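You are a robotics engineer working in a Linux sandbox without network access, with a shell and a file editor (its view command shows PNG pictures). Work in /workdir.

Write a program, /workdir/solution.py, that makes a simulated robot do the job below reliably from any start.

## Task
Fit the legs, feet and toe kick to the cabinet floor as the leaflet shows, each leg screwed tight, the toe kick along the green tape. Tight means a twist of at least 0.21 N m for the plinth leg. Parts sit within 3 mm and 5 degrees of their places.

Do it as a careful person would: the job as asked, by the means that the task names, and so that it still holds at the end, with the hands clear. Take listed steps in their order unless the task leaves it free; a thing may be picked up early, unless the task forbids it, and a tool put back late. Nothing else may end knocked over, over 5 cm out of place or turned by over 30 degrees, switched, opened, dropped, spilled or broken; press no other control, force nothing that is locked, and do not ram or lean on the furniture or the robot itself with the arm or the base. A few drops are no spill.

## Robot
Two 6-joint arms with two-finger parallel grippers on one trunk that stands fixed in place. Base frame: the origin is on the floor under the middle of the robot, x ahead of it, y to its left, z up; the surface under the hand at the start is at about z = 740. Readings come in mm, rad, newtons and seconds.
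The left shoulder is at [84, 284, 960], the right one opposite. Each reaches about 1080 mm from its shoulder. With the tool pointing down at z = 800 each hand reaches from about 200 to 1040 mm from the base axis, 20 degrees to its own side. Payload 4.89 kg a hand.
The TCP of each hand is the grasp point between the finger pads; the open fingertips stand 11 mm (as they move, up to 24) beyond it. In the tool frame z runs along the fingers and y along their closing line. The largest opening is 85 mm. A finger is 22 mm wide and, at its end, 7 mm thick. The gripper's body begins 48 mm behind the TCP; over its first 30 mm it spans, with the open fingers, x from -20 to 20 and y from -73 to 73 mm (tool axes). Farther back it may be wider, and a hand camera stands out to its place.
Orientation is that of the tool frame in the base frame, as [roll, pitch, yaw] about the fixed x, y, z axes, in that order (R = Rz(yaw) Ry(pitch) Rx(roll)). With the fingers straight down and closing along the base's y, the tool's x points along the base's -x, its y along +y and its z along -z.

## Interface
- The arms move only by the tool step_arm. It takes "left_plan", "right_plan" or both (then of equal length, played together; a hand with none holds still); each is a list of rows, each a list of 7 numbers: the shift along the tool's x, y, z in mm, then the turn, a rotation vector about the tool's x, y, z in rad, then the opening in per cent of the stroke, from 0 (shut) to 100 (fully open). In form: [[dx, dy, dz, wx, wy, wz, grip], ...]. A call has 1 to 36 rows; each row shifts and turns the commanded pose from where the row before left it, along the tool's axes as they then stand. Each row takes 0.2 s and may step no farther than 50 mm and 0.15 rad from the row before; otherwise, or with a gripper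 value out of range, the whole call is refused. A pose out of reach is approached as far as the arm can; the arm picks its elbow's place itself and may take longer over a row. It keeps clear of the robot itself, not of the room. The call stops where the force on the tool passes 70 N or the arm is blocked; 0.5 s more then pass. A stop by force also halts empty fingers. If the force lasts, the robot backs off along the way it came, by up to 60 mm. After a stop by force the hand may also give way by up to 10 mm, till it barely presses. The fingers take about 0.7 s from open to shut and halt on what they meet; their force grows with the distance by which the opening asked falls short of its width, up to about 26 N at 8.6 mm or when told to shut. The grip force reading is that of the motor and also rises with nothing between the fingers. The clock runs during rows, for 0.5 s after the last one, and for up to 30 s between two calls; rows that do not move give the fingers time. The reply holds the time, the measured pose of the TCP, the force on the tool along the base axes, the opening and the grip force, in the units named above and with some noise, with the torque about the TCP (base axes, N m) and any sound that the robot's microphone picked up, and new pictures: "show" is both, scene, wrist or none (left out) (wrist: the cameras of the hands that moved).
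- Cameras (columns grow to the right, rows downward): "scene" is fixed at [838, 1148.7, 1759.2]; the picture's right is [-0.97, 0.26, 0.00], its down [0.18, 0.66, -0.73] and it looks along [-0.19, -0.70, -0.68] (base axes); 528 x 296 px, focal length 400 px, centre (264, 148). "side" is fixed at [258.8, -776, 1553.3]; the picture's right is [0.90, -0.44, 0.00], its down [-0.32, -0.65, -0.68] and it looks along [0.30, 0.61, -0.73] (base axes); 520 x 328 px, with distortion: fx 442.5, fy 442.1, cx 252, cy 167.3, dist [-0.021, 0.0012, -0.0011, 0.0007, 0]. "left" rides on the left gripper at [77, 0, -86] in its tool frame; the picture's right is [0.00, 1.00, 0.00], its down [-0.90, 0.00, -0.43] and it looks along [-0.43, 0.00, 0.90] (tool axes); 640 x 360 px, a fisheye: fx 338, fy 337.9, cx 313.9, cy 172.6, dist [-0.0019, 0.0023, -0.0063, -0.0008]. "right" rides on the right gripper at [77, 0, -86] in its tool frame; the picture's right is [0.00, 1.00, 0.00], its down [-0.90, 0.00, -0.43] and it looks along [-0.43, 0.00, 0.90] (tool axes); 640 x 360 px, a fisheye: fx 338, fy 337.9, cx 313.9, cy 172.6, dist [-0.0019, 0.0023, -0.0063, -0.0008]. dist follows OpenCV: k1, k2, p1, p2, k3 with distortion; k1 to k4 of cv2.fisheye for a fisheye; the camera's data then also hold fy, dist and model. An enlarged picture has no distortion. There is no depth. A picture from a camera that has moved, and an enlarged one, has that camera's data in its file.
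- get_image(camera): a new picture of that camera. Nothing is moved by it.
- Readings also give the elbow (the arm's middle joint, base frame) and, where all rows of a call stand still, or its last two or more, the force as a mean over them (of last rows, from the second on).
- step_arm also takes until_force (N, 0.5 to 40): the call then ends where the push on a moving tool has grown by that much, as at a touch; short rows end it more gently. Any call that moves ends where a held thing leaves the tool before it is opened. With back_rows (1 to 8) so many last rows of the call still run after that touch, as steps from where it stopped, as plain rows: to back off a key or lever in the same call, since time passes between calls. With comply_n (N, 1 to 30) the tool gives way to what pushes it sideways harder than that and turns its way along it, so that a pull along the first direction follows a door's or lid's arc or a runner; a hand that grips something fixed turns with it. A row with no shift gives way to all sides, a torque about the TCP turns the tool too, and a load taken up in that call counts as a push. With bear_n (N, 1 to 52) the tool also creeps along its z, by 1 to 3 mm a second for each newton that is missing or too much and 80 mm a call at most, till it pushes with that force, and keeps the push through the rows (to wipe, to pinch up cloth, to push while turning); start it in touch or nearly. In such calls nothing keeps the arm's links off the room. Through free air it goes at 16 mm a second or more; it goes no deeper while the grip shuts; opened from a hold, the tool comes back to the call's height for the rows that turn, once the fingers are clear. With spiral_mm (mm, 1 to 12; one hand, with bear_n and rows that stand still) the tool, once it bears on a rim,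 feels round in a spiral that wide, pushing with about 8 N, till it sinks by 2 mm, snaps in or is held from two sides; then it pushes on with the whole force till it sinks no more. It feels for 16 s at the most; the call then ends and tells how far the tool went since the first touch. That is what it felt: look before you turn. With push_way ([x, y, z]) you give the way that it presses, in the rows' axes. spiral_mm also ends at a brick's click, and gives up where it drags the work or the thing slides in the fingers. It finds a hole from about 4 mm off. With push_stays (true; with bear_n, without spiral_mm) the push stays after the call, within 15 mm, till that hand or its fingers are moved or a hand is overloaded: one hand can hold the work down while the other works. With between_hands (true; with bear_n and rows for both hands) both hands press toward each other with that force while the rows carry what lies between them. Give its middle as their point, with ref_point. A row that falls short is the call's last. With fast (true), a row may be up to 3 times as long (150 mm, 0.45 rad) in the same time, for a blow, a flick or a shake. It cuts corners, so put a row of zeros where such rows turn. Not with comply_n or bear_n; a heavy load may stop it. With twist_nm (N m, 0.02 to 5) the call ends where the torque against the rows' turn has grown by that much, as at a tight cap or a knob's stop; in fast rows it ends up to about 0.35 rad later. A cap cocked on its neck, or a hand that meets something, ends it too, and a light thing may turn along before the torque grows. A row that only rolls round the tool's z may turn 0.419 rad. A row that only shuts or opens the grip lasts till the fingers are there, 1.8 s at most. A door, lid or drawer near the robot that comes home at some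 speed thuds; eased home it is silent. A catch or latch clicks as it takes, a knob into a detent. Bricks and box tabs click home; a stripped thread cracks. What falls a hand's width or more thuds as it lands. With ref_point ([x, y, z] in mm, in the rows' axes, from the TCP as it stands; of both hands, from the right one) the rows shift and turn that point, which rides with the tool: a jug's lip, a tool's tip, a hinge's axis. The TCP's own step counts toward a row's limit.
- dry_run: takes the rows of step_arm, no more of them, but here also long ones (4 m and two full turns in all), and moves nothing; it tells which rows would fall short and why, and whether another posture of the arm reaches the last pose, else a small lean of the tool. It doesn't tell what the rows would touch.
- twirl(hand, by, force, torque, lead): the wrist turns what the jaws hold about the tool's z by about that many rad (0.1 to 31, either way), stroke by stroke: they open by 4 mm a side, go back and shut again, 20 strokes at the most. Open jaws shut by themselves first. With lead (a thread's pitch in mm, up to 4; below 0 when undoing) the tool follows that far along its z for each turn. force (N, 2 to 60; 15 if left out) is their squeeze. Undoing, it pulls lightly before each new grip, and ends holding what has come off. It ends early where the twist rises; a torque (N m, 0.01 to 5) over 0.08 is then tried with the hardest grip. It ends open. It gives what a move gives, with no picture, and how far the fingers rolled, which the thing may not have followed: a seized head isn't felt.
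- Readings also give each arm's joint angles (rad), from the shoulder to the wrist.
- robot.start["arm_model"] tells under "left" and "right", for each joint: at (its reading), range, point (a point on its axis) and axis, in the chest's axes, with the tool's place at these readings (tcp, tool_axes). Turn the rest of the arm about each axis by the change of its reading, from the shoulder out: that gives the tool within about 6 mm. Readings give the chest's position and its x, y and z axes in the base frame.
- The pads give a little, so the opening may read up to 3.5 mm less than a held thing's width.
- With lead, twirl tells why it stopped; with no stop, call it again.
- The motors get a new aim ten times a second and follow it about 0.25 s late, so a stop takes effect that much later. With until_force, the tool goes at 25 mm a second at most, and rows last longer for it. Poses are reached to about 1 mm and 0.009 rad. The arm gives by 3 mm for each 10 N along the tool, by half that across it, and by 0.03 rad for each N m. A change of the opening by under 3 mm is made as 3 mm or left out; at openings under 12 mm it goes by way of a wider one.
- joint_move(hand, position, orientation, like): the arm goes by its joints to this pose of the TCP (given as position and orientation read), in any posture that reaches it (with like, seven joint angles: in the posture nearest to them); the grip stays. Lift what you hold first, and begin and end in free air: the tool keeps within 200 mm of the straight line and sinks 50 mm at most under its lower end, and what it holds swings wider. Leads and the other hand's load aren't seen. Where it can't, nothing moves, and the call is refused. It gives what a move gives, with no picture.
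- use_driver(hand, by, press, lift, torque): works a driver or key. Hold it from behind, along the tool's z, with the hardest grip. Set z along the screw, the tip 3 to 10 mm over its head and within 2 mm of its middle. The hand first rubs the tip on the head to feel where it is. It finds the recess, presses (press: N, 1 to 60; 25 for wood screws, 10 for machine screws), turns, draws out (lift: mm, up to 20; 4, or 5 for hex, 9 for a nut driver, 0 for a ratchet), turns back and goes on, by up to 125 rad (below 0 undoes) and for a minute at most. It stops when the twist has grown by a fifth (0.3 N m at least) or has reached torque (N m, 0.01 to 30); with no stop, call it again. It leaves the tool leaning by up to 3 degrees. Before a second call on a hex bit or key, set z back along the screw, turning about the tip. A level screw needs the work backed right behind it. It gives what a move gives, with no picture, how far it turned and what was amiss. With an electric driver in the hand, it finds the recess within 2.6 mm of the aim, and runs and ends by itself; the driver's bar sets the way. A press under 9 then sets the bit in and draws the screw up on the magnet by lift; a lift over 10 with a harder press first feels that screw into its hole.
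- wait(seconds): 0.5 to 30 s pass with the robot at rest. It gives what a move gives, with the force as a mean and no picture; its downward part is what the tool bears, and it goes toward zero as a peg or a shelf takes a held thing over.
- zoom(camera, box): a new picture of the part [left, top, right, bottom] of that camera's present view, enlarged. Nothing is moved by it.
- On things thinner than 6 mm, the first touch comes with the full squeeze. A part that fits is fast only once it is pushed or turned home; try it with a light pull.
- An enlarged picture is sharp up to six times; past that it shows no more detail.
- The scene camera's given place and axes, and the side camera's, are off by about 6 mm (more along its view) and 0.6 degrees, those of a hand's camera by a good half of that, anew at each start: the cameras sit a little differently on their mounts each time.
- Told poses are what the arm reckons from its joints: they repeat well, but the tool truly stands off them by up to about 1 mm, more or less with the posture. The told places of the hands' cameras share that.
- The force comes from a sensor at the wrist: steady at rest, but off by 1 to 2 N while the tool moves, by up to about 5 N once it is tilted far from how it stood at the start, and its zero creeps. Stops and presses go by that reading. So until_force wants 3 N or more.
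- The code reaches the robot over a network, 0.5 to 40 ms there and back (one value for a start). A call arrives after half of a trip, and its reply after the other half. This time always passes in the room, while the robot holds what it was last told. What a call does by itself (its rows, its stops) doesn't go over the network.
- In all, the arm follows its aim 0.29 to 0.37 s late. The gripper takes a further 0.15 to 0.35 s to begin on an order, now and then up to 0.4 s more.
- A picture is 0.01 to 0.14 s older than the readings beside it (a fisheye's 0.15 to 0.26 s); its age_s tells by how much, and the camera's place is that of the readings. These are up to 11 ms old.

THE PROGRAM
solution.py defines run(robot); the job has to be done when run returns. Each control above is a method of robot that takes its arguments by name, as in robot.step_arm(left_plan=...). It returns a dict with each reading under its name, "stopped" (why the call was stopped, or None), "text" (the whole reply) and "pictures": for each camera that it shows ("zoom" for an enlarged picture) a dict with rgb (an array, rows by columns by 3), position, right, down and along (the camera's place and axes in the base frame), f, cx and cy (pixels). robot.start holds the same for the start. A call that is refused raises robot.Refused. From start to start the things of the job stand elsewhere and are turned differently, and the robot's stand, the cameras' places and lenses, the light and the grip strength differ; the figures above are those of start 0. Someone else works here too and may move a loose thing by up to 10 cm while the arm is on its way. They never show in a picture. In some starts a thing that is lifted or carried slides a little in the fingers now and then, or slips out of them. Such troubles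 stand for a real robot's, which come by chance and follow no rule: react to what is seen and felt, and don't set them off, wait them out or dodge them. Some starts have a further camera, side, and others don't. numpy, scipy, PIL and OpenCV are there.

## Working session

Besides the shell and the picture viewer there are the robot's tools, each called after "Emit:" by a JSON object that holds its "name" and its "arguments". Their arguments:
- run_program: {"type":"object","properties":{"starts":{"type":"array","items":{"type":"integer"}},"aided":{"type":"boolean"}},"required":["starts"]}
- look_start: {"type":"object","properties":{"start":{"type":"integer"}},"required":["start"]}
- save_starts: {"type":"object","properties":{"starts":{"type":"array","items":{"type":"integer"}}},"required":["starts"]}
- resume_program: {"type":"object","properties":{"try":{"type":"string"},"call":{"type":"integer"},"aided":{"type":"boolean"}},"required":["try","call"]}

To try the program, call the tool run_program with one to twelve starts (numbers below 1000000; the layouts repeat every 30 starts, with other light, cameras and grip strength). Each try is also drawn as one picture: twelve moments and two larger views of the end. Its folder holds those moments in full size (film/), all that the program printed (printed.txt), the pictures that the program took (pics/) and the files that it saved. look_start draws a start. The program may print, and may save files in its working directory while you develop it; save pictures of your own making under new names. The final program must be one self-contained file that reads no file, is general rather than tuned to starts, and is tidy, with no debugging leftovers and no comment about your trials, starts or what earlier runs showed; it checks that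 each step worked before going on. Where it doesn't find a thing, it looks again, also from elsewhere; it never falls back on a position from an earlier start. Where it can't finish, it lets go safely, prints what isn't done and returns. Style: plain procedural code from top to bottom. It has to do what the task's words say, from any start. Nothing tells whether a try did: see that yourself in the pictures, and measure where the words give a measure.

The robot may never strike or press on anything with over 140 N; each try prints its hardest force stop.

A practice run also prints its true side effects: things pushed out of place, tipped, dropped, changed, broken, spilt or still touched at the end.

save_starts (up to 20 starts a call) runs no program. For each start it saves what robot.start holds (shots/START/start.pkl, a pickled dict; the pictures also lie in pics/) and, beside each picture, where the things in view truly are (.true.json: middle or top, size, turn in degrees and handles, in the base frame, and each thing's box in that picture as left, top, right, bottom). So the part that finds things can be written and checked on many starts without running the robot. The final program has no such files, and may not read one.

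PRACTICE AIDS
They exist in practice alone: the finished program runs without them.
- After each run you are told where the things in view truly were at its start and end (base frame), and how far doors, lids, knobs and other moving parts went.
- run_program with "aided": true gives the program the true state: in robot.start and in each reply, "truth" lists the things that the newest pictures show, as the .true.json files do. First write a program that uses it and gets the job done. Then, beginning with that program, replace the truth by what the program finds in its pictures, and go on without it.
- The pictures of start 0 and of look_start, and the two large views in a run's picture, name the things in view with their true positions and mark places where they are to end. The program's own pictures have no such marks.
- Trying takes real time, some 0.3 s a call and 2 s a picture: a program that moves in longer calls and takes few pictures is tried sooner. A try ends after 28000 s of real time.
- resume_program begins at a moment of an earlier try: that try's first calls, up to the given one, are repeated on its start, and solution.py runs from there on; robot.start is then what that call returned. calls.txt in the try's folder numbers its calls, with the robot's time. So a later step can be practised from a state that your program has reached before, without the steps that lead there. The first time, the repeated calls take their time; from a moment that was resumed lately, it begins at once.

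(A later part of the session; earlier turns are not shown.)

Emit:
{"name": "run_program", "arguments": {"starts": [75,76,77,78,79,20,21,82,83,84,85,86], "aided": true}}

```text
start 75: the program ran to its end; ended at 136 s after 63 calls; force stops 0; side effects: none; picture: runs/012_start75/film.png
truly, at the start (base frame, mm): leg socket middle [363.0, 65.0, 753.0], turned 154.0 degrees; glide foot middle [470.0, -434.0, 757.0], turned -166.0 degrees; leg socket middle [691.0, 345.0, 753.0], turned -158.0 degrees; glide foot middle [768.0, -265.0, 757.0], turned -174.0 degrees; leg socket middle [879.0, 182.0, 753.0], turned 90.0 degrees; glide foot middle [905.0, -483.0, 757.0], turned 3.0 degrees; leg socket middle [552.0, 190.0, 753.0], turned -58.0 degrees; glide foot middle [737.0, -163.0, 757.0], turned 175.0 degrees; toe kick hanger middle [562.0, -431.0, 748.0], turned 67.0 degrees; toe kick hanger middle [504.0, -670.0, 748.0], turned -116.0 degrees; toe kick board middle [640.0, -561.0, 794.0], turned 180.0 degrees; plinth leg middle [381.0, 242.0, 756.0], turned 15.0 degrees; plinth leg middle [579.0, 348.0, 756.0], turned -177.0 degrees; plinth leg middle [749.0, -62.0, 756.0], turned -115.0 degrees; plinth leg middle [835.0, 368.0, 756.0], turned -149.0 degrees
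truly, at the end (base frame, mm): leg socket middle [363.0, 65.0, 753.0], turned 154.0 degrees; glide foot middle [470.0, -434.0, 757.0], turned -166.0 degrees; leg socket middle [691.0, 345.0, 753.0], turned -158.0 degrees; glide foot middle [768.0, -265.0, 757.0], turned -174.0 degrees; leg socket middle [879.0, 182.0, 753.0], turned 90.0 degrees; glide foot middle [905.0, -483.0, 757.0], turned 3.0 degrees; leg socket middle [552.0, 190.0, 753.0], turned -58.0 degrees; glide foot middle [737.0, -163.0, 757.0], turned 175.0 degrees; toe kick hanger middle [562.0, -431.0, 748.0], turned 67.0 degrees; toe kick hanger middle [504.0, -670.0, 748.0], turned -116.0 degrees; toe kick board middle [640.0, -561.0, 794.0], turned 180.0 degrees; plinth leg middle [381.0, 242.0, 756.0], turned 15.0 degrees; plinth leg middle [579.0, 348.0, 756.0], turned -177.0 degrees; plinth leg middle [749.0, -62.0, 756.0], turned -115.0 degrees; plinth leg middle [835.0, 368.0, 756.0], turned -149.0 degrees; cabinet leg leaflet middle [947.0, -122.0, 873.0], turned -88.0 degrees
[ 589.41 -130.55  739.51   -0.11   -0.07    0.15] [ 0.47 -0.9   0.8  -0.05 -0.05  0.15]

start 76: the program ran to its end; ended at 141 s after 63 calls; force stops 0; side effects: none; picture: runs/012_start76/film.png
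truly, at the start (base frame, mm): leg socket middle [479.0, 357.0, 753.0], turned 69.0 degrees; glide foot middle [939.0, -348.0, 757.0], turned -59.0 degrees; leg socket middle [782.0, 457.0, 753.0], turned -41.0 degrees; glide foot middle [456.0, -225.0, 757.0], turned 37.0 degrees; leg socket middle [760.0, 22.0, 753.0], turned 108.0 degrees; glide foot middle [842.0, -351.0, 757.0], turned -106.0 degrees; leg socket middle [416.0, 226.0, 753.0], turned 80.0 degrees; glide foot middle [770.0, -140.0, 757.0], turned 168.0 degrees; toe kick hanger middle [587.0, -346.0, 748.0], turned -44.0 degrees; toe kick hanger middle [418.0, -351.0, 748.0], turned 107.0 degrees; toe kick board middle [680.0, -565.0, 790.0], turned -176.0 degrees; plinth leg middle [904.0, 264.0, 756.0], turned 75.0 degrees; plinth leg middle [640.0, 437.0, 756.0], turned 64.0 degrees; plinth leg middle [794.0, 190.0, 756.0], turned -6.0 degrees; plinth leg middle [493.0, 443.0, 756.0], turned 124.0 degrees
truly, at the end (base frame, mm): leg socket middle [479.0, 357.0, 753.0], turned 69.0 degrees; glide foot middle [939.0, -348.0, 757.0], turned -59.0 degrees; leg socket middle [782.0, 457.0, 753.0], turned -41.0 degrees; glide foot middle [456.0, -225.0, 757.0], turned 37.0 degrees; leg socket middle [760.0, 22.0, 753.0], turned 108.0 degrees; glide foot middle [842.0, -351.0, 757.0], turned -106.0 degrees; leg socket middle [416.0, 226.0, 753.0], turned 80.0 degrees; glide foot middle [770.0, -140.0, 757.0], turned 168.0 degrees; toe kick hanger middle [587.0, -346.0, 748.0], turned -44.0 degrees; toe kick hanger middle [418.0, -351.0, 748.0], turned 107.0 degrees; toe kick board middle [680.0, -565.0, 790.0], turned -176.0 degrees; plinth leg middle [904.0, 264.0, 756.0], turned 75.0 degrees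; plinth leg middle [640.0, 437.0, 756.0], turned 64.0 degrees; plinth leg middle [794.0, 190.0, 756.0], turned -6.0 degrees; plinth leg middle [493.0, 443.0, 756.0], turned 124.0 degrees; cabinet leg leaflet middle [953.0, -19.0, 873.0], turned -91.0 degrees
[588.88 -29.38 739.73   0.13   0.04  -0.18] [ 0.68 -0.55  0.65 -0.11 -0.02  0.13]

start 77: the program ran to its end; ended at 140 s after 63 calls; force stops 0; side effects: none; picture: runs/012_start77/film.png
truly, at the start (base frame, mm): leg socket middle [620.0, 168.0, 753.0], turned 147.0 degrees; glide foot middle [556.0, -284.0, 757.0], turned -69.0 degrees; leg socket middle [705.0, 247.0, 753.0], turned 90.0 degrees; glide foot middle [760.0, -430.0, 763.0], turned -90.0 degrees; leg socket middle [605.0, 368.0, 753.0], turned -67.0 degrees; glide foot middle [626.0, -610.0, 757.0], turned -29.0 degrees; leg socket middle [816.0, 400.0, 753.0], turned -176.0 degrees; glide foot middle [836.0, -194.0, 757.0], turned -151.0 degrees; toe kick hanger middle [667.0, -354.0, 748.0], turned 120.0 degrees; toe kick hanger middle [668.0, -444.0, 748.0], turned 102.0 degrees; toe kick board middle [740.0, -511.0, 794.0], turned 180.0 degrees; plinth leg middle [888.0, -91.0, 756.0], turned 37.0 degrees; plinth leg middle [980.0, 302.0, 756.0], turned 146.0 degrees; plinth leg middle [899.0, 64.0, 756.0], turned 12.0 degrees; plinth leg middle [929.0, 180.0, 756.0], turned -89.0 degrees
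truly, at the end (base frame, mm): leg socket middle [620.0, 168.0, 753.0], turned 147.0 degrees; glide foot middle [556.0, -284.0, 757.0], turned -69.0 degrees; leg socket middle [705.0, 247.0, 753.0], turned 90.0 degrees; glide foot middle [760.0, -430.0, 763.0], turned -90.0 degrees; leg socket middle [605.0, 368.0, 753.0], turned -67.0 degrees; glide foot middle [626.0, -610.0, 757.0], turned -29.0 degrees; leg socket middle [816.0, 400.0, 753.0], turned -176.0 degrees; glide foot middle [836.0, -194.0, 757.0], turned -151.0 degrees; toe kick hanger middle [667.0, -354.0, 748.0], turned 120.0 degrees; toe kick hanger middle [668.0, -444.0, 748.0], turned 102.0 degrees; toe kick board middle [740.0, -511.0, 794.0], turned 180.0 degrees; plinth leg middle [888.0, -91.0, 756.0], turned 37.0 degrees; plinth leg middle [980.0, 302.0, 756.0], turned 146.0 degrees; plinth leg middle [899.0, 64.0, 756.0], turned 12.0 degrees; plinth leg middle [929.0, 180.0, 756.0], turned -89.0 degrees; cabinet leg leaflet middle [1058.0, -85.0, 873.0], turned -90.0 degrees
[689.57 -79.83 739.62   0.05   0.02  -0.1 ] [ 0.35 -1.15  0.14  0.04 -0.   -0.17]

start 78: the program ran to its end; ended at 137 s after 63 calls; force stops 0; side effects: none; picture: runs/012_start78/film.png
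truly, at the start (base frame, mm): leg socket middle [480.0, 248.0, 753.0], turned -5.0 degrees; glide foot middle [777.0, -117.0, 757.0], turned -136.0 degrees; leg socket middle [328.0, 251.0, 753.0], turned 24.0 degrees; glide foot middle [440.0, -198.0, 757.0], turned -55.0 degrees; leg socket middle [582.0, 168.0, 753.0], turned 27.0 degrees; glide foot middle [741.0, -252.0, 757.0], turned -174.0 degrees; leg socket middle [639.0, 424.0, 753.0], turned -87.0 degrees; glide foot middle [812.0, -447.0, 757.0], turned -59.0 degrees; toe kick hanger middle [579.0, -396.0, 748.0], turned 5.0 degrees; toe kick hanger middle [473.0, -360.0, 748.0], turned -106.0 degrees; toe kick board middle [640.0, -511.0, 794.0], turned 180.0 degrees; plinth leg middle [871.0, 267.0, 756.0], turned 22.0 degrees; plinth leg middle [755.0, 96.0, 756.0], turned 58.0 degrees; plinth leg middle [491.0, 152.0, 756.0], turned 174.0 degrees; plinth leg middle [586.0, 287.0, 756.0], turned 110.0 degrees; cabinet leg leaflet middle [962.0, -80.0, 873.0], turned -91.0 degrees
truly, at the end (base frame, mm): leg socket middle [480.0, 248.0, 753.0], turned -5.0 degrees; glide foot middle [777.0, -117.0, 757.0], turned -136.0 degrees; leg socket middle [328.0, 251.0, 753.0], turned 24.0 degrees; glide foot middle [440.0, -198.0, 757.0], turned -55.0 degrees; leg socket middle [582.0, 168.0, 753.0], turned 27.0 degrees; glide foot middle [741.0, -252.0, 757.0], turned -174.0 degrees; leg socket middle [639.0, 424.0, 753.0], turned -87.0 degrees; glide foot middle [812.0, -447.0, 757.0], turned -59.0 degrees; toe kick hanger middle [579.0, -396.0, 748.0], turned 5.0 degrees; toe kick hanger middle [473.0, -360.0, 748.0], turned -106.0 degrees; toe kick board middle [640.0, -511.0, 794.0], turned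 180.0 degrees; plinth leg middle [871.0, 267.0, 756.0], turned 22.0 degrees; plinth leg middle [755.0, 96.0, 756.0], turned 58.0 degrees; plinth leg middle [491.0, 152.0, 756.0], turned 174.0 degrees; plinth leg middle [586.0, 287.0, 756.0], turned 110.0 degrees; cabinet leg leaflet middle [962.0, -80.0, 873.0], turned -91.0 degrees
[589.37 -79.71 739.84   0.06   0.03   0.01] [ 0.05 -0.13 -0.04 -0.01 -0.02 -0.06]

start 79: the program ran to its end; ended at 138 s after 63 calls; force stops 0; side effects: none; picture: runs/012_start79/film.png
truly, at the start (base frame, mm): leg socket middle [585.0, 232.0, 753.0], turned -112.0 degrees; glide foot middle [729.0, -186.0, 757.0], turned 45.0 degrees; leg socket middle [771.0, 66.0, 753.0], turned 49.0 degrees; glide foot middle [517.0, -293.0, 757.0], turned 76.0 degrees; leg socket middle [358.0, 262.0, 753.0], turned -65.0 degrees; glide foot middle [631.0, -283.0, 757.0], turned 91.0 degrees; leg socket middle [854.0, 363.0, 753.0], turned -162.0 degrees; glide foot middle [490.0, -432.0, 757.0], turned 165.0 degrees; toe kick hanger middle [855.0, -427.0, 748.0], turned -5.0 degrees; toe kick hanger middle [598.0, -643.0, 748.0], turned -126.0 degrees; toe kick board middle [640.0, -511.0, 794.0], turned 180.0 degrees; plinth leg middle [369.0, -70.0, 756.0], turned 121.0 degrees; plinth leg middle [862.0, 262.0, 756.0], turned 32.0 degrees; plinth leg middle [910.0, 119.0, 756.0], turned 136.0 degrees; plinth leg middle [644.0, 406.0, 756.0], turned 152.0 degrees; cabinet leg leaflet middle [931.0, -153.0, 873.0], turned -89.0 degrees
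truly, at the end (base frame, mm): leg socket middle [585.0, 232.0, 753.0], turned -112.0 degrees; glide foot middle [729.0, -186.0, 757.0], turned 45.0 degrees; leg socket middle [771.0, 66.0, 753.0], turned 49.0 degrees; glide foot middle [517.0, -293.0, 757.0], turned 76.0 degrees; leg socket middle [358.0, 262.0, 753.0], turned -65.0 degrees; glide foot middle [631.0, -283.0, 757.0], turned 91.0 degrees; leg socket middle [854.0, 363.0, 753.0], turned -162.0 degrees; glide foot middle [490.0, -432.0, 757.0], turned 165.0 degrees; toe kick hanger middle [855.0, -427.0, 748.0], turned -5.0 degrees; toe kick hanger middle [598.0, -643.0, 748.0], turned -126.0 degrees; toe kick board middle [640.0, -511.0, 794.0], turned 180.0 degrees; plinth leg middle [369.0, -70.0, 756.0], turned 121.0 degrees; plinth leg middle [862.0, 262.0, 756.0], turned 32.0 degrees; plinth leg middle [910.0, 119.0, 756.0], turned 136.0 degrees; plinth leg middle [644.0, 406.0, 756.0], turned 152.0 degrees; cabinet leg leaflet middle [931.0, -153.0, 873.0], turned -89.0 degrees
[589.38 -79.91 739.95  -0.01   0.04   0.06] [ 0.1  -1.11  1.   -0.14 -0.07  0.3 ]

start 20: the program ran to its end; ended at 140 s after 63 calls; force stops 0; side effects: none; picture: runs/012_start20/film.png
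truly, at the start (base frame, mm): leg socket middle [550.0, 532.0, 753.0], turned -135.0 degrees; glide foot middle [543.0, -55.0, 757.0], turned -111.0 degrees; leg socket middle [448.0, 392.0, 753.0], turned 174.0 degrees; glide foot middle [954.0, -253.0, 757.0], turned -135.0 degrees; leg socket middle [705.0, 320.0, 753.0], turned -87.0 degrees; glide foot middle [883.0, 60.0, 757.0], turned 15.0 degrees; leg socket middle [678.0, 454.0, 753.0], turned -27.0 degrees; glide foot middle [665.0, -218.0, 757.0], turned -169.0 degrees; toe kick hanger middle [875.0, -77.0, 748.0], turned 12.0 degrees; toe kick hanger middle [466.0, -203.0, 748.0], turned -42.0 degrees; toe kick board middle [687.0, -423.0, 790.0], turned 154.0 degrees; plinth leg middle [497.0, 307.0, 756.0], turned -94.0 degrees; plinth leg middle [616.0, 345.0, 756.0], turned 34.0 degrees; plinth leg middle [880.0, 239.0, 756.0], turned -159.0 degrees; plinth leg middle [792.0, 540.0, 756.0], turned -159.0 degrees
truly, at the end (base frame, mm): leg socket middle [550.0, 532.0, 753.0], turned -135.0 degrees; glide foot middle [543.0, -55.0, 757.0], turned -111.0 degrees; leg socket middle [448.0, 392.0, 753.0], turned 174.0 degrees; glide foot middle [954.0, -253.0, 757.0], turned -135.0 degrees; leg socket middle [705.0, 320.0, 753.0], turned -87.0 degrees; glide foot middle [883.0, 60.0, 757.0], turned 15.0 degrees; leg socket middle [678.0, 454.0, 753.0], turned -27.0 degrees; glide foot middle [665.0, -218.0, 757.0], turned -169.0 degrees; toe kick hanger middle [875.0, -77.0, 748.0], turned 12.0 degrees; toe kick hanger middle [466.0, -203.0, 748.0], turned -42.0 degrees; toe kick board middle [687.0, -423.0, 790.0], turned 154.0 degrees; plinth leg middle [497.0, 307.0, 756.0], turned -94.0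 degrees; plinth leg middle [616.0, 345.0, 756.0], turned 34.0 degrees; plinth leg middle [880.0, 239.0, 756.0], turned -159.0 degrees; plinth leg middle [792.0, 540.0, 756.0], turned -159.0 degrees; cabinet leg leaflet middle [1048.0, 87.0, 873.0], turned -93.0 degrees
[690.41  69.6  739.84  -0.03  -0.02   0.33] [-1.38  0.13 -0.42  0.06  0.06 -0.28]

start 21: the program ran to its end; ended at 139 s after 63 calls; force stops 0; side effects: none; picture: runs/012_start21/film.png
truly, at the start (base frame, mm): leg socket middle [450.0, 393.0, 753.0], turned 140.0 degrees; glide foot middle [548.0, -72.0, 757.0], turned -45.0 degrees; leg socket middle [1022.0, 293.0, 753.0], turned -110.0 degrees; glide foot middle [896.0, -259.0, 758.0], turned 163.0 degrees; leg socket middle [686.0, 308.0, 753.0], turned 176.0 degrees; glide foot middle [920.0, -436.0, 757.0], turned 92.0 degrees; leg socket middle [884.0, 164.0, 753.0], turned -156.0 degrees; glide foot middle [546.0, -285.0, 757.0], turned 118.0 degrees; toe kick hanger middle [875.0, -107.0, 748.0], turned -139.0 degrees; toe kick hanger middle [642.0, -303.0, 748.0], turned 144.0 degrees; toe kick board middle [670.0, -515.0, 790.0], turned -171.0 degrees; plinth leg middle [887.0, 50.0, 756.0], turned -89.0 degrees; plinth leg middle [771.0, 194.0, 756.0], turned -178.0 degrees; plinth leg middle [616.0, 184.0, 756.0], turned -12.0 degrees; plinth leg middle [665.0, 434.0, 756.0], turned 109.0 degrees
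truly, at the end (base frame, mm): leg socket middle [450.0, 393.0, 753.0], turned 140.0 degrees; glide foot middle [548.0, -72.0, 757.0], turned -45.0 degrees; leg socket middle [1022.0, 293.0, 753.0], turned -110.0 degrees; glide foot middle [896.0, -259.0, 758.0], turned 163.0 degrees; leg socket middle [686.0, 308.0, 753.0], turned 176.0 degrees; glide foot middle [920.0, -436.0, 757.0], turned 92.0 degrees; leg socket middle [884.0, 164.0, 753.0], turned -156.0 degrees; glide foot middle [546.0, -285.0, 757.0], turned 118.0 degrees; toe kick hanger middle [875.0, -107.0, 748.0], turned -139.0 degrees; toe kick hanger middle [642.0, -303.0, 748.0], turned 144.0 degrees; toe kick board middle [670.0, -515.0, 790.0], turned -171.0 degrees; plinth leg middle [887.0, 50.0, 756.0], turned -89.0 degrees; plinth leg middle [771.0, 194.0, 756.0], turned -178.0 degrees; plinth leg middle [616.0, 184.0, 756.0], turned -12.0 degrees; plinth leg middle [665.0, 434.0, 756.0], turned 109.0 degrees; cabinet leg leaflet middle [1045.0, -38.0, 873.0], turned -89.0 degrees
[689.31 -30.22 739.68  -0.04   0.01   0.31] [ 0.32 -0.19  0.08  0.04 -0.03 -0.33]

start 82: the program ran to its end; ended at 148 s after 64 calls; force stops 0; side effects: none; picture: runs/012_start82/film.png
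truly, at the start (base frame, mm): leg socket middle [513.0, 337.0, 753.0], turned 88.0 degrees; glide foot middle [740.0, -128.0, 757.0], turned -8.0 degrees; leg socket middle [534.0, 470.0, 753.0], turned 89.0 degrees; glide foot middle [559.0, -252.0, 757.0], turned 109.0 degrees; leg socket middle [952.0, 347.0, 753.0], turned -121.0 degrees; glide foot middle [369.0, -144.0, 757.0], turned 18.0 degrees; leg socket middle [583.0, 610.0, 753.0], turned 178.0 degrees; glide foot middle [754.0, 47.0, 757.0], turned -29.0 degrees; toe kick hanger middle [767.0, -65.0, 748.0], turned -97.0 degrees; toe kick hanger middle [530.0, -177.0, 748.0], turned -81.0 degrees; toe kick board middle [695.0, -449.0, 790.0], turned 12.0 degrees; plinth leg middle [405.0, 241.0, 756.0], turned -118.0 degrees; plinth leg middle [786.0, 277.0, 756.0], turned 1.0 degrees; plinth leg middle [775.0, 171.0, 756.0], turned 162.0 degrees; plinth leg middle [615.0, 466.0, 756.0], turned 58.0 degrees
truly, at the end (base frame, mm): leg socket middle [513.0, 337.0, 753.0], turned 88.0 degrees; glide foot middle [740.0, -128.0, 757.0], turned -8.0 degrees; leg socket middle [534.0, 470.0, 753.0], turned 89.0 degrees; glide foot middle [559.0, -252.0, 757.0], turned 109.0 degrees; leg socket middle [952.0, 347.0, 753.0], turned -121.0 degrees; glide foot middle [369.0, -144.0, 757.0], turned 18.0 degrees; leg socket middle [583.0, 610.0, 753.0], turned 178.0 degrees; glide foot middle [754.0, 47.0, 757.0], turned -29.0 degrees; toe kick hanger middle [767.0, -65.0, 748.0], turned -97.0 degrees; toe kick hanger middle [530.0, -177.0, 748.0], turned -81.0 degrees; toe kick board middle [695.0, -449.0, 790.0], turned 12.0 degrees; plinth leg middle [405.0, 241.0, 756.0], turned -118.0 degrees;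 plinth leg middle [786.0, 277.0, 756.0], turned 1.0 degrees; plinth leg middle [775.0, 171.0, 756.0], turned 162.0 degrees; plinth leg middle [615.0, 466.0, 756.0], turned 58.0 degrees; cabinet leg leaflet middle [954.0, 54.0, 873.0], turned -93.0 degrees
[589.88  70.09 740.72   0.06  -0.02  -0.11] [-0.61  0.25  0.17  0.07  0.05  0.02]

start 83: the program ran to its end; ended at 140 s after 63 calls; force stops 0; side effects: none; picture: runs/012_start83/film.png
truly, at the start (base frame, mm): leg socket middle [633.0, 391.0, 753.0], turned 100.0 degrees; glide foot middle [625.0, -423.0, 757.0], turned -97.0 degrees; leg socket middle [601.0, 213.0, 753.0], turned -161.0 degrees; glide foot middle [774.0, -289.0, 757.0], turned -158.0 degrees; leg socket middle [481.0, 133.0, 753.0], turned 76.0 degrees; glide foot middle [935.0, -338.0, 757.0], turned -42.0 degrees; leg socket middle [973.0, 296.0, 753.0], turned -170.0 degrees; glide foot middle [440.0, -439.0, 757.0], turned -129.0 degrees; toe kick hanger middle [377.0, -281.0, 748.0], turned 77.0 degrees; toe kick hanger middle [818.0, -145.0, 748.0], turned -20.0 degrees; toe kick board middle [690.0, -511.0, 794.0], turned 180.0 degrees; plinth leg middle [448.0, 17.0, 756.0], turned -23.0 degrees; plinth leg middle [402.0, 321.0, 756.0], turned -18.0 degrees; plinth leg middle [758.0, 124.0, 756.0], turned -25.0 degrees; plinth leg middle [807.0, 406.0, 756.0], turned 86.0 degrees
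truly, at the end (base frame, mm): leg socket middle [633.0, 391.0, 753.0], turned 100.0 degrees; glide foot middle [625.0, -423.0, 757.0], turned -97.0 degrees; leg socket middle [601.0, 213.0, 753.0], turned -161.0 degrees; glide foot middle [774.0, -289.0, 757.0], turned -158.0 degrees; leg socket middle [481.0, 133.0, 753.0], turned 76.0 degrees; glide foot middle [935.0, -338.0, 757.0], turned -42.0 degrees; leg socket middle [973.0, 296.0, 753.0], turned -170.0 degrees; glide foot middle [440.0, -439.0, 757.0], turned -129.0 degrees; toe kick hanger middle [377.0, -281.0, 748.0], turned 77.0 degrees; toe kick hanger middle [818.0, -145.0, 748.0], turned -20.0 degrees; toe kick board middle [690.0, -511.0, 794.0], turned 180.0 degrees; plinth leg middle [448.0, 17.0, 756.0], turned -23.0 degrees; plinth leg middle [402.0, 321.0, 756.0], turned -18.0 degrees; plinth leg middle [758.0, 124.0, 756.0], turned -25.0 degrees; plinth leg middle [807.0, 406.0, 756.0], turned 86.0 degrees; cabinet leg leaflet middle [999.0, -9.0, 873.0], turned -95.0 degrees
[639.36 -80.46 739.71  -0.08   0.01   0.31] [-0.31  0.36 -0.13 -0.05  0.03 -0.02]

start 84: the program ran to its end; ended at 141 s after 63 calls; force stops 0; side effects: none; picture: runs/012_start84/film.png
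truly, at the start (base frame, mm): leg socket middle [456.0, 66.0, 753.0], turned 6.0 degrees; glide foot middle [660.0, -337.0, 757.0], turned 110.0 degrees; leg socket middle [618.0, 262.0, 753.0], turned -171.0 degrees; glide foot middle [947.0, -419.0, 757.0], turned -99.0 degrees; leg socket middle [879.0, 77.0, 753.0], turned 60.0 degrees; glide foot middle [899.0, -233.0, 757.0], turned -106.0 degrees; leg socket middle [773.0, 177.0, 753.0], turned 177.0 degrees; glide foot middle [906.0, -100.0, 757.0], turned 27.0 degrees; toe kick hanger middle [467.0, -194.0, 748.0], turned 92.0 degrees; toe kick hanger middle [681.0, -581.0, 748.0], turned -113.0 degrees; toe kick board middle [653.0, -424.0, 790.0], turned -178.0 degrees; plinth leg middle [755.0, 467.0, 756.0], turned -1.0 degrees; plinth leg middle [778.0, 403.0, 756.0], turned -19.0 degrees; plinth leg middle [615.0, 378.0, 756.0], turned 53.0 degrees; plinth leg middle [911.0, 395.0, 756.0], turned 72.0 degrees
truly, at the end (base frame, mm): leg socket middle [456.0, 66.0, 753.0], turned 6.0 degrees; glide foot middle [660.0, -337.0, 757.0], turned 110.0 degrees; leg socket middle [618.0, 262.0, 753.0], turned -171.0 degrees; glide foot middle [947.0, -419.0, 757.0], turned -99.0 degrees; leg socket middle [879.0, 77.0, 753.0], turned 60.0 degrees; glide foot middle [899.0, -233.0, 757.0], turned -106.0 degrees; leg socket middle [773.0, 177.0, 753.0], turned 177.0 degrees; glide foot middle [906.0, -100.0, 757.0], turned 27.0 degrees; toe kick hanger middle [467.0, -194.0, 748.0], turned 92.0 degrees; toe kick hanger middle [681.0, -581.0, 748.0], turned -113.0 degrees; toe kick board middle [653.0, -424.0, 790.0], turned -178.0 degrees; plinth leg middle [755.0, 467.0, 756.0], turned -1.0 degrees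; plinth leg middle [778.0, 403.0, 756.0], turned -19.0 degrees; plinth leg middle [615.0, 378.0, 756.0], turned 53.0 degrees; plinth leg middle [911.0, 395.0, 756.0], turned 72.0 degrees; cabinet leg leaflet middle [1058.0, -101.0, 873.0], turned -90.0 degrees
[688.98 -30.71 739.8   -0.03  -0.03  -0.1 ] [ 1.47 -0.28  0.   -0.01  0.02 -0.21]

start 85: the program ran to its end; ended at 138 s after 63 calls; force stops 0; side effects: none; picture: runs/012_start85/film.png
truly, at the start (base frame, mm): leg socket middle [651.0, 358.0, 753.0], turned 54.0 degrees; glide foot middle [843.0, -100.0, 757.0], turned -109.0 degrees; leg socket middle [955.0, 312.0, 753.0], turned -81.0 degrees; glide foot middle [649.0, -201.0, 757.0], turned -63.0 degrees; leg socket middle [892.0, 519.0, 753.0], turned -152.0 degrees; glide foot middle [513.0, -237.0, 757.0], turned -115.0 degrees; leg socket middle [705.0, 475.0, 753.0], turned 164.0 degrees; glide foot middle [749.0, -177.0, 757.0], turned 174.0 degrees; toe kick hanger middle [605.0, -484.0, 748.0], turned -70.0 degrees; toe kick hanger middle [674.0, -281.0, 748.0], turned 76.0 degrees; toe kick board middle [740.0, -411.0, 794.0], turned 180.0 degrees; plinth leg middle [522.0, 208.0, 755.0], turned -112.0 degrees; plinth leg middle [621.0, 492.0, 756.0], turned -102.0 degrees; plinth leg middle [788.0, 238.0, 756.0], turned -101.0 degrees; plinth leg middle [870.0, 390.0, 783.0], turned -90.0 degrees
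truly, at the end (base frame, mm): leg socket middle [651.0, 358.0, 753.0], turned 54.0 degrees; glide foot middle [843.0, -100.0, 757.0], turned -109.0 degrees; leg socket middle [955.0, 312.0, 753.0], turned -81.0 degrees; glide foot middle [649.0, -201.0, 757.0], turned -63.0 degrees; leg socket middle [892.0, 519.0, 753.0], turned -152.0 degrees; glide foot middle [513.0, -237.0, 757.0], turned -115.0 degrees; leg socket middle [705.0, 475.0, 753.0], turned 164.0 degrees; glide foot middle [749.0, -177.0, 757.0], turned 174.0 degrees; toe kick hanger middle [605.0, -484.0, 748.0], turned -70.0 degrees; toe kick hanger middle [674.0, -281.0, 748.0], turned 76.0 degrees; toe kick board middle [740.0, -411.0, 794.0], turned 180.0 degrees; plinth leg middle [522.0, 208.0, 755.0], turned -112.0 degrees; plinth leg middle [621.0, 492.0, 756.0], turned -102.0 degrees; plinth leg middle [788.0, 238.0, 756.0], turned -101.0 degrees; plinth leg middle [870.0, 390.0, 783.0], turned -90.0 degrees; cabinet leg leaflet middle [1021.0, 25.0, 873.0], turned -81.0 degrees
[689.39  20.26 739.76   0.13   0.06  -0.26] [-0.01  0.    0.09 -0.05 -0.04  0.16]

start 86: the program ran to its end; ended at 139 s after 63 calls; force stops 0; side effects: none; picture: runs/012_start86/film.png
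truly, at the start (base frame, mm): leg socket middle [575.0, 277.0, 753.0], turned 64.0 degrees; glide foot middle [560.0, -217.0, 757.0], turned -132.0 degrees; leg socket middle [479.0, 489.0, 753.0], turned -74.0 degrees; glide foot middle [561.0, -506.0, 757.0], turned 113.0 degrees; leg socket middle [576.0, 468.0, 753.0], turned 70.0 degrees; glide foot middle [755.0, -182.0, 757.0], turned -155.0 degrees; leg socket middle [716.0, 538.0, 753.0], turned 169.0 degrees; glide foot middle [730.0, -59.0, 757.0], turned 126.0 degrees; toe kick hanger middle [481.0, -333.0, 748.0], turned 28.0 degrees; toe kick hanger middle [337.0, -83.0, 748.0], turned 163.0 degrees; toe kick board middle [640.0, -411.0, 794.0], turned 180.0 degrees; plinth leg middle [740.0, 45.0, 756.0], turned 85.0 degrees; plinth leg middle [638.0, 345.0, 756.0], turned 179.0 degrees; plinth leg middle [803.0, 72.0, 756.0], turned 40.0 degrees; plinth leg middle [790.0, 195.0, 756.0], turned 43.0 degrees
truly, at the end (base frame, mm): leg socket middle [575.0, 277.0, 753.0], turned 64.0 degrees; glide foot middle [560.0, -217.0, 757.0], turned -132.0 degrees; leg socket middle [479.0, 489.0, 753.0], turned -74.0 degrees; glide foot middle [561.0, -506.0, 757.0], turned 113.0 degrees; leg socket middle [576.0, 468.0, 753.0], turned 70.0 degrees; glide foot middle [755.0, -182.0, 757.0], turned -155.0 degrees; leg socket middle [716.0, 538.0, 753.0], turned 169.0 degrees; glide foot middle [730.0, -59.0, 757.0], turned 126.0 degrees; toe kick hanger middle [481.0, -333.0, 748.0], turned 28.0 degrees; toe kick hanger middle [337.0, -83.0, 748.0], turned 163.0 degrees; toe kick board middle [640.0, -411.0, 794.0], turned 180.0 degrees; plinth leg middle [740.0, 45.0, 756.0], turned 85.0 degrees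; plinth leg middle [638.0, 345.0, 756.0], turned 179.0 degrees; plinth leg middle [803.0, 72.0, 756.0], turned 40.0 degrees; plinth leg middle [790.0, 195.0, 756.0], turned 43.0 degrees; cabinet leg leaflet middle [956.0, 32.0, 873.0], turned -88.0 degrees
[589.78  20.14 739.88  -0.03  -0.04   0.02] [-0.11 -0.28  0.05 -0.03 -0.02  0.31]
```

Emit:
{"name": "run_program", "arguments": {"starts": [87,88,89,90,91,92], "aided": true}}

```text
start 87: the program ran to its end; ended at 135 s after 63 calls; force stops 0; side effects: none; picture: runs/013_start87/film.png
truly, at the start (base frame, mm): leg socket middle [545.0, 167.0, 753.0], turned -85.0 degrees; glide foot middle [1023.0, -288.0, 757.0], turned 163.0 degrees; leg socket middle [498.0, 388.0, 753.0], turned -154.0 degrees; glide foot middle [895.0, -204.0, 757.0], turned -116.0 degrees; leg socket middle [515.0, -118.0, 753.0], turned 65.0 degrees; glide foot middle [885.0, -21.0, 757.0], turned -22.0 degrees; leg socket middle [866.0, 113.0, 753.0], turned -177.0 degrees; glide foot middle [957.0, -403.0, 757.0], turned 173.0 degrees; toe kick hanger middle [524.0, -289.0, 748.0], turned 46.0 degrees; toe kick hanger middle [667.0, -363.0, 748.0], turned -72.0 degrees; toe kick board middle [692.0, -622.0, 790.0], turned 159.0 degrees; plinth leg middle [709.0, 408.0, 756.0], turned -46.0 degrees; plinth leg middle [427.0, 221.0, 756.0], turned 39.0 degrees; plinth leg middle [816.0, 406.0, 756.0], turned 151.0 degrees; plinth leg middle [677.0, 263.0, 756.0], turned 66.0 degrees
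truly, at the end (base frame, mm): leg socket middle [545.0, 167.0, 753.0], turned -85.0 degrees; glide foot middle [1023.0, -288.0, 757.0], turned 163.0 degrees; leg socket middle [498.0, 388.0, 753.0], turned -154.0 degrees; glide foot middle [895.0, -204.0, 757.0], turned -116.0 degrees; leg socket middle [515.0, -118.0, 753.0], turned 65.0 degrees; glide foot middle [885.0, -21.0, 757.0], turned -22.0 degrees; leg socket middle [866.0, 113.0, 753.0], turned -177.0 degrees; glide foot middle [957.0, -403.0, 757.0], turned 173.0 degrees; toe kick hanger middle [524.0, -289.0, 748.0], turned 46.0 degrees; toe kick hanger middle [667.0, -363.0, 748.0], turned -72.0 degrees; toe kick board middle [692.0, -622.0, 790.0], turned 159.0 degrees; plinth leg middle [709.0, 408.0, 756.0], turned -46.0 degrees; plinth leg middle [427.0, 221.0, 756.0], turned 39.0 degrees; plinth leg middle [816.0, 406.0, 756.0], turned 151.0 degrees; plinth leg middle [677.0, 263.0, 756.0], turned 66.0 degrees; cabinet leg leaflet middle [1042.0, -28.0, 873.0], turned -90.0 degrees
[689.06 -80.79 739.94  -0.01  -0.08  -0.41] [ 0.63  0.58 -0.42 -0.05  0.08  0.29]

start 88: the program ran to its end; ended at 144 s after 64 calls; force stops 0; side effects: none; picture: runs/013_start88/film.png
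truly, at the start (base frame, mm): leg socket middle [740.0, 552.0, 753.0], turned 92.0 degrees; glide foot middle [577.0, -470.0, 757.0], turned -93.0 degrees; leg socket middle [549.0, 466.0, 753.0], turned -54.0 degrees; glide foot middle [574.0, -167.0, 757.0], turned -94.0 degrees; leg socket middle [553.0, 346.0, 753.0], turned -67.0 degrees; glide foot middle [825.0, -233.0, 757.0], turned 107.0 degrees; leg socket middle [950.0, 420.0, 753.0], turned -169.0 degrees; glide foot middle [722.0, -448.0, 757.0], turned -19.0 degrees; toe kick hanger middle [357.0, -134.0, 748.0], turned 96.0 degrees; toe kick hanger middle [513.0, -271.0, 748.0], turned 159.0 degrees; toe kick board middle [640.0, -361.0, 794.0], turned 180.0 degrees; plinth leg middle [447.0, 333.0, 756.0], turned -157.0 degrees; plinth leg middle [632.0, 583.0, 756.0], turned -130.0 degrees; plinth leg middle [436.0, 429.0, 756.0], turned 49.0 degrees; plinth leg middle [748.0, 212.0, 756.0], turned -115.0 degrees
truly, at the end (base frame, mm): leg socket middle [740.0, 552.0, 753.0], turned 92.0 degrees; glide foot middle [577.0, -470.0, 757.0], turned -93.0 degrees; leg socket middle [549.0, 466.0, 753.0], turned -54.0 degrees; glide foot middle [574.0, -167.0, 757.0], turned -94.0 degrees; leg socket middle [553.0, 346.0, 753.0], turned -67.0 degrees; glide foot middle [825.0, -233.0, 757.0], turned 107.0 degrees; leg socket middle [950.0, 420.0, 753.0], turned -169.0 degrees; glide foot middle [722.0, -448.0, 757.0], turned -19.0 degrees; toe kick hanger middle [357.0, -134.0, 748.0], turned 96.0 degrees; toe kick hanger middle [513.0, -271.0, 748.0], turned 159.0 degrees; toe kick board middle [640.0, -361.0, 794.0], turned 180.0 degrees; plinth leg middle [447.0, 333.0, 756.0], turned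 -157.0 degrees; plinth leg middle [632.0, 583.0, 756.0], turned -130.0 degrees; plinth leg middle [436.0, 429.0, 756.0], turned 49.0 degrees; plinth leg middle [748.0, 212.0, 756.0], turned -115.0 degrees; cabinet leg leaflet middle [928.0, 97.0, 873.0], turned -84.0 degrees
[589.58  69.99 739.53  -0.02  -0.03  -0.02] [-1.12 -0.75 -0.15 -0.07  0.08  0.14]

start 89: the program ran to its end; ended at 135 s after 63 calls; force stops 0; side effects: none; picture: runs/013_start89/film.png
truly, at the start (base frame, mm): leg socket middle [529.0, 140.0, 753.0], turned -11.0 degrees; glide foot middle [760.0, -345.0, 763.0], turned -90.0 degrees; leg socket middle [667.0, 401.0, 753.0], turned 19.0 degrees; glide foot middle [869.0, -230.0, 757.0], turned 1.0 degrees; leg socket middle [893.0, 89.0, 753.0], turned 97.0 degrees; glide foot middle [684.0, -318.0, 757.0], turned -11.0 degrees; leg socket middle [961.0, 280.0, 753.0], turned -52.0 degrees; glide foot middle [909.0, -359.0, 757.0], turned -152.0 degrees; toe kick hanger middle [496.0, -218.0, 748.0], turned -123.0 degrees; toe kick hanger middle [592.0, -389.0, 748.0], turned -74.0 degrees; toe kick board middle [740.0, -511.0, 794.0], turned 180.0 degrees; plinth leg middle [853.0, -136.0, 756.0], turned 89.0 degrees; plinth leg middle [879.0, -21.0, 756.0], turned 27.0 degrees; plinth leg middle [709.0, 140.0, 756.0], turned 165.0 degrees; plinth leg middle [780.0, 452.0, 756.0], turned 163.0 degrees
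truly, at the end (base frame, mm): leg socket middle [529.0, 140.0, 753.0], turned -11.0 degrees; glide foot middle [760.0, -345.0, 763.0], turned -90.0 degrees; leg socket middle [667.0, 401.0, 753.0], turned 19.0 degrees; glide foot middle [869.0, -230.0, 757.0], turned 1.0 degrees; leg socket middle [893.0, 89.0, 753.0], turned 97.0 degrees; glide foot middle [684.0, -318.0, 757.0], turned -11.0 degrees; leg socket middle [961.0, 280.0, 753.0], turned -52.0 degrees; glide foot middle [909.0, -359.0, 757.0], turned -152.0 degrees; toe kick hanger middle [496.0, -218.0, 748.0], turned -123.0 degrees; toe kick hanger middle [592.0, -389.0, 748.0], turned -74.0 degrees; toe kick board middle [740.0, -511.0, 794.0], turned 180.0 degrees; plinth leg middle [853.0, -136.0, 756.0], turned 89.0 degrees; plinth leg middle [879.0, -21.0, 756.0], turned 27.0 degrees; plinth leg middle [709.0, 140.0, 756.0], turned 165.0 degrees; plinth leg middle [780.0, 452.0, 756.0], turned 163.0 degrees; cabinet leg leaflet middle [1053.0, -68.0, 873.0], turned -93.0 degrees
[689.01 -79.94 739.39   0.04   0.06   0.17] [ 0.36  0.02  0.4   0.03 -0.02 -0.11]

start 90: the program ran to its end; ended at 145 s after 64 calls; force stops 0; side effects: none; picture: runs/013_start90/film.png
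truly, at the start (base frame, mm): leg socket middle [548.0, 372.0, 753.0], turned -118.0 degrees; glide foot middle [735.0, 74.0, 757.0], turned -63.0 degrees; leg socket middle [488.0, 499.0, 753.0], turned 143.0 degrees; glide foot middle [885.0, -194.0, 757.0], turned 4.0 degrees; leg socket middle [628.0, 573.0, 753.0], turned -53.0 degrees; glide foot middle [734.0, -73.0, 757.0], turned 101.0 degrees; leg socket middle [353.0, 324.0, 753.0], turned 154.0 degrees; glide foot middle [688.0, -484.0, 757.0], turned -102.0 degrees; toe kick hanger middle [453.0, -200.0, 748.0], turned 113.0 degrees; toe kick hanger middle [547.0, -271.0, 748.0], turned -79.0 degrees; toe kick board middle [640.0, -361.0, 794.0], turned 180.0 degrees; plinth leg middle [379.0, 62.0, 756.0], turned -78.0 degrees; plinth leg middle [634.0, 339.0, 756.0], turned 72.0 degrees; plinth leg middle [533.0, 292.0, 756.0], turned 155.0 degrees; plinth leg middle [772.0, 245.0, 756.0], turned 64.0 degrees
truly, at the end (base frame, mm): leg socket middle [548.0, 372.0, 753.0], turned -118.0 degrees; glide foot middle [735.0, 74.0, 757.0], turned -63.0 degrees; leg socket middle [488.0, 499.0, 753.0], turned 143.0 degrees; glide foot middle [885.0, -194.0, 757.0], turned 4.0 degrees; leg socket middle [628.0, 573.0, 753.0], turned -53.0 degrees; glide foot middle [734.0, -73.0, 757.0], turned 101.0 degrees; leg socket middle [353.0, 324.0, 753.0], turned 154.0 degrees; glide foot middle [688.0, -484.0, 757.0], turned -102.0 degrees; toe kick hanger middle [453.0, -200.0, 748.0], turned 113.0 degrees; toe kick hanger middle [547.0, -271.0, 748.0], turned -79.0 degrees; toe kick board middle [640.0, -361.0, 794.0], turned 180.0 degrees; plinth leg middle [379.0, 62.0, 756.0], turned -78.0 degrees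; plinth leg middle [634.0, 339.0, 756.0], turned 72.0 degrees; plinth leg middle [533.0, 292.0, 756.0], turned 155.0 degrees; plinth leg middle [772.0, 245.0, 756.0], turned 64.0 degrees; cabinet leg leaflet middle [960.0, 78.0, 873.0], turned -90.0 degrees
[587.61  70.93 741.17   0.18   0.17  -0.49] [ 0.89 -1.13 -1.68 -0.22 -0.09  0.19]

start 91: the program ran to its end; ended at 139 s after 63 calls; force stops 0; side effects: none; picture: runs/013_start91/film.png
truly, at the start (base frame, mm): leg socket middle [457.0, 55.0, 753.0], turned 163.0 degrees; glide foot middle [682.0, -620.0, 757.0], turned 37.0 degrees; leg socket middle [575.0, 445.0, 753.0], turned 168.0 degrees; glide foot middle [909.0, -353.0, 757.0], turned -141.0 degrees; leg socket middle [468.0, 239.0, 753.0], turned -19.0 degrees; glide foot middle [526.0, -355.0, 757.0], turned -44.0 degrees; leg socket middle [909.0, 252.0, 753.0], turned 160.0 degrees; glide foot middle [760.0, -291.0, 758.0], turned -11.0 degrees; toe kick hanger middle [624.0, -347.0, 748.0], turned -145.0 degrees; toe kick hanger middle [819.0, -164.0, 748.0], turned 20.0 degrees; toe kick board middle [690.0, -511.0, 794.0], turned 180.0 degrees; plinth leg middle [785.0, 63.0, 756.0], turned -3.0 degrees; plinth leg middle [597.0, 278.0, 756.0], turned 22.0 degrees; plinth leg middle [791.0, 439.0, 756.0], turned -106.0 degrees; plinth leg middle [615.0, 187.0, 756.0], turned 13.0 degrees; cabinet leg leaflet middle [971.0, -38.0, 873.0], turned -90.0 degrees
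truly, at the end (base frame, mm): leg socket middle [457.0, 55.0, 753.0], turned 163.0 degrees; glide foot middle [682.0, -620.0, 757.0], turned 37.0 degrees; leg socket middle [575.0, 445.0, 753.0], turned 168.0 degrees; glide foot middle [909.0, -353.0, 757.0], turned -141.0 degrees; leg socket middle [468.0, 239.0, 753.0], turned -19.0 degrees; glide foot middle [526.0, -355.0, 757.0], turned -44.0 degrees; leg socket middle [909.0, 252.0, 753.0], turned 160.0 degrees; glide foot middle [760.0, -291.0, 758.0], turned -11.0 degrees; toe kick hanger middle [624.0, -347.0, 748.0], turned -145.0 degrees; toe kick hanger middle [819.0, -164.0, 748.0], turned 20.0 degrees; toe kick board middle [690.0, -511.0, 794.0], turned 180.0 degrees; plinth leg middle [785.0, 63.0, 756.0], turned -3.0 degrees; plinth leg middle [597.0, 278.0, 756.0], turned 22.0 degrees; plinth leg middle [791.0, 439.0, 756.0], turned -106.0 degrees; plinth leg middle [615.0, 187.0, 756.0], turned 13.0 degrees; cabinet leg leaflet middle [971.0, -38.0, 873.0], turned -90.0 degrees
[639.59 -78.93 739.78   0.04  -0.1   -0.07] [ 0.23 -1.33  0.16 -0.03  0.07  0.09]

start 92: the program ran to its end; ended at 134 s after 63 calls; force stops 0; side effects: none; picture: runs/013_start92/film.png
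truly, at the start (base frame, mm): leg socket middle [899.0, 115.0, 753.0], turned 74.0 degrees; glide foot middle [577.0, -135.0, 757.0], turned 83.0 degrees; leg socket middle [556.0, 451.0, 753.0], turned -37.0 degrees; glide foot middle [981.0, -351.0, 757.0], turned -128.0 degrees; leg socket middle [754.0, 481.0, 753.0], turned 11.0 degrees; glide foot middle [616.0, -224.0, 757.0], turned 144.0 degrees; leg socket middle [545.0, 233.0, 753.0], turned 160.0 degrees; glide foot middle [904.0, -121.0, 757.0], turned 68.0 degrees; toe kick hanger middle [534.0, -379.0, 748.0], turned -157.0 degrees; toe kick hanger middle [736.0, -551.0, 748.0], turned -13.0 degrees; toe kick board middle [790.0, -461.0, 794.0], turned 180.0 degrees; plinth leg middle [921.0, 441.0, 756.0], turned 148.0 degrees; plinth leg middle [789.0, 349.0, 756.0], turned 167.0 degrees; plinth leg middle [986.0, 295.0, 756.0], turned 58.0 degrees; plinth leg middle [906.0, -21.0, 756.0], turned -81.0 degrees
truly, at the end (base frame, mm): leg socket middle [899.0, 115.0, 753.0], turned 74.0 degrees; glide foot middle [577.0, -135.0, 757.0], turned 83.0 degrees; leg socket middle [556.0, 451.0, 753.0], turned -37.0 degrees; glide foot middle [981.0, -351.0, 757.0], turned -128.0 degrees; leg socket middle [754.0, 481.0, 753.0], turned 11.0 degrees; glide foot middle [616.0, -224.0, 757.0], turned 144.0 degrees; leg socket middle [545.0, 233.0, 753.0], turned 160.0 degrees; glide foot middle [904.0, -121.0, 757.0], turned 68.0 degrees; toe kick hanger middle [534.0, -379.0, 748.0], turned -157.0 degrees; toe kick hanger middle [736.0, -551.0, 748.0], turned -13.0 degrees; toe kick board middle [790.0, -461.0, 794.0], turned 180.0 degrees; plinth leg middle [921.0, 441.0, 756.0], turned 148.0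 degrees; plinth leg middle [789.0, 349.0, 756.0], turned 167.0 degrees; plinth leg middle [986.0, 295.0, 756.0], turned 58.0 degrees; plinth leg middle [906.0, -21.0, 756.0], turned -81.0 degrees; cabinet leg leaflet middle [1057.0, -40.0, 873.0], turned -87.0 degrees
[739.26 -30.2  739.87   0.03   0.03  -0.14] [ 0.07  0.2  -0.28 -0.02 -0.02 -0.14]
```

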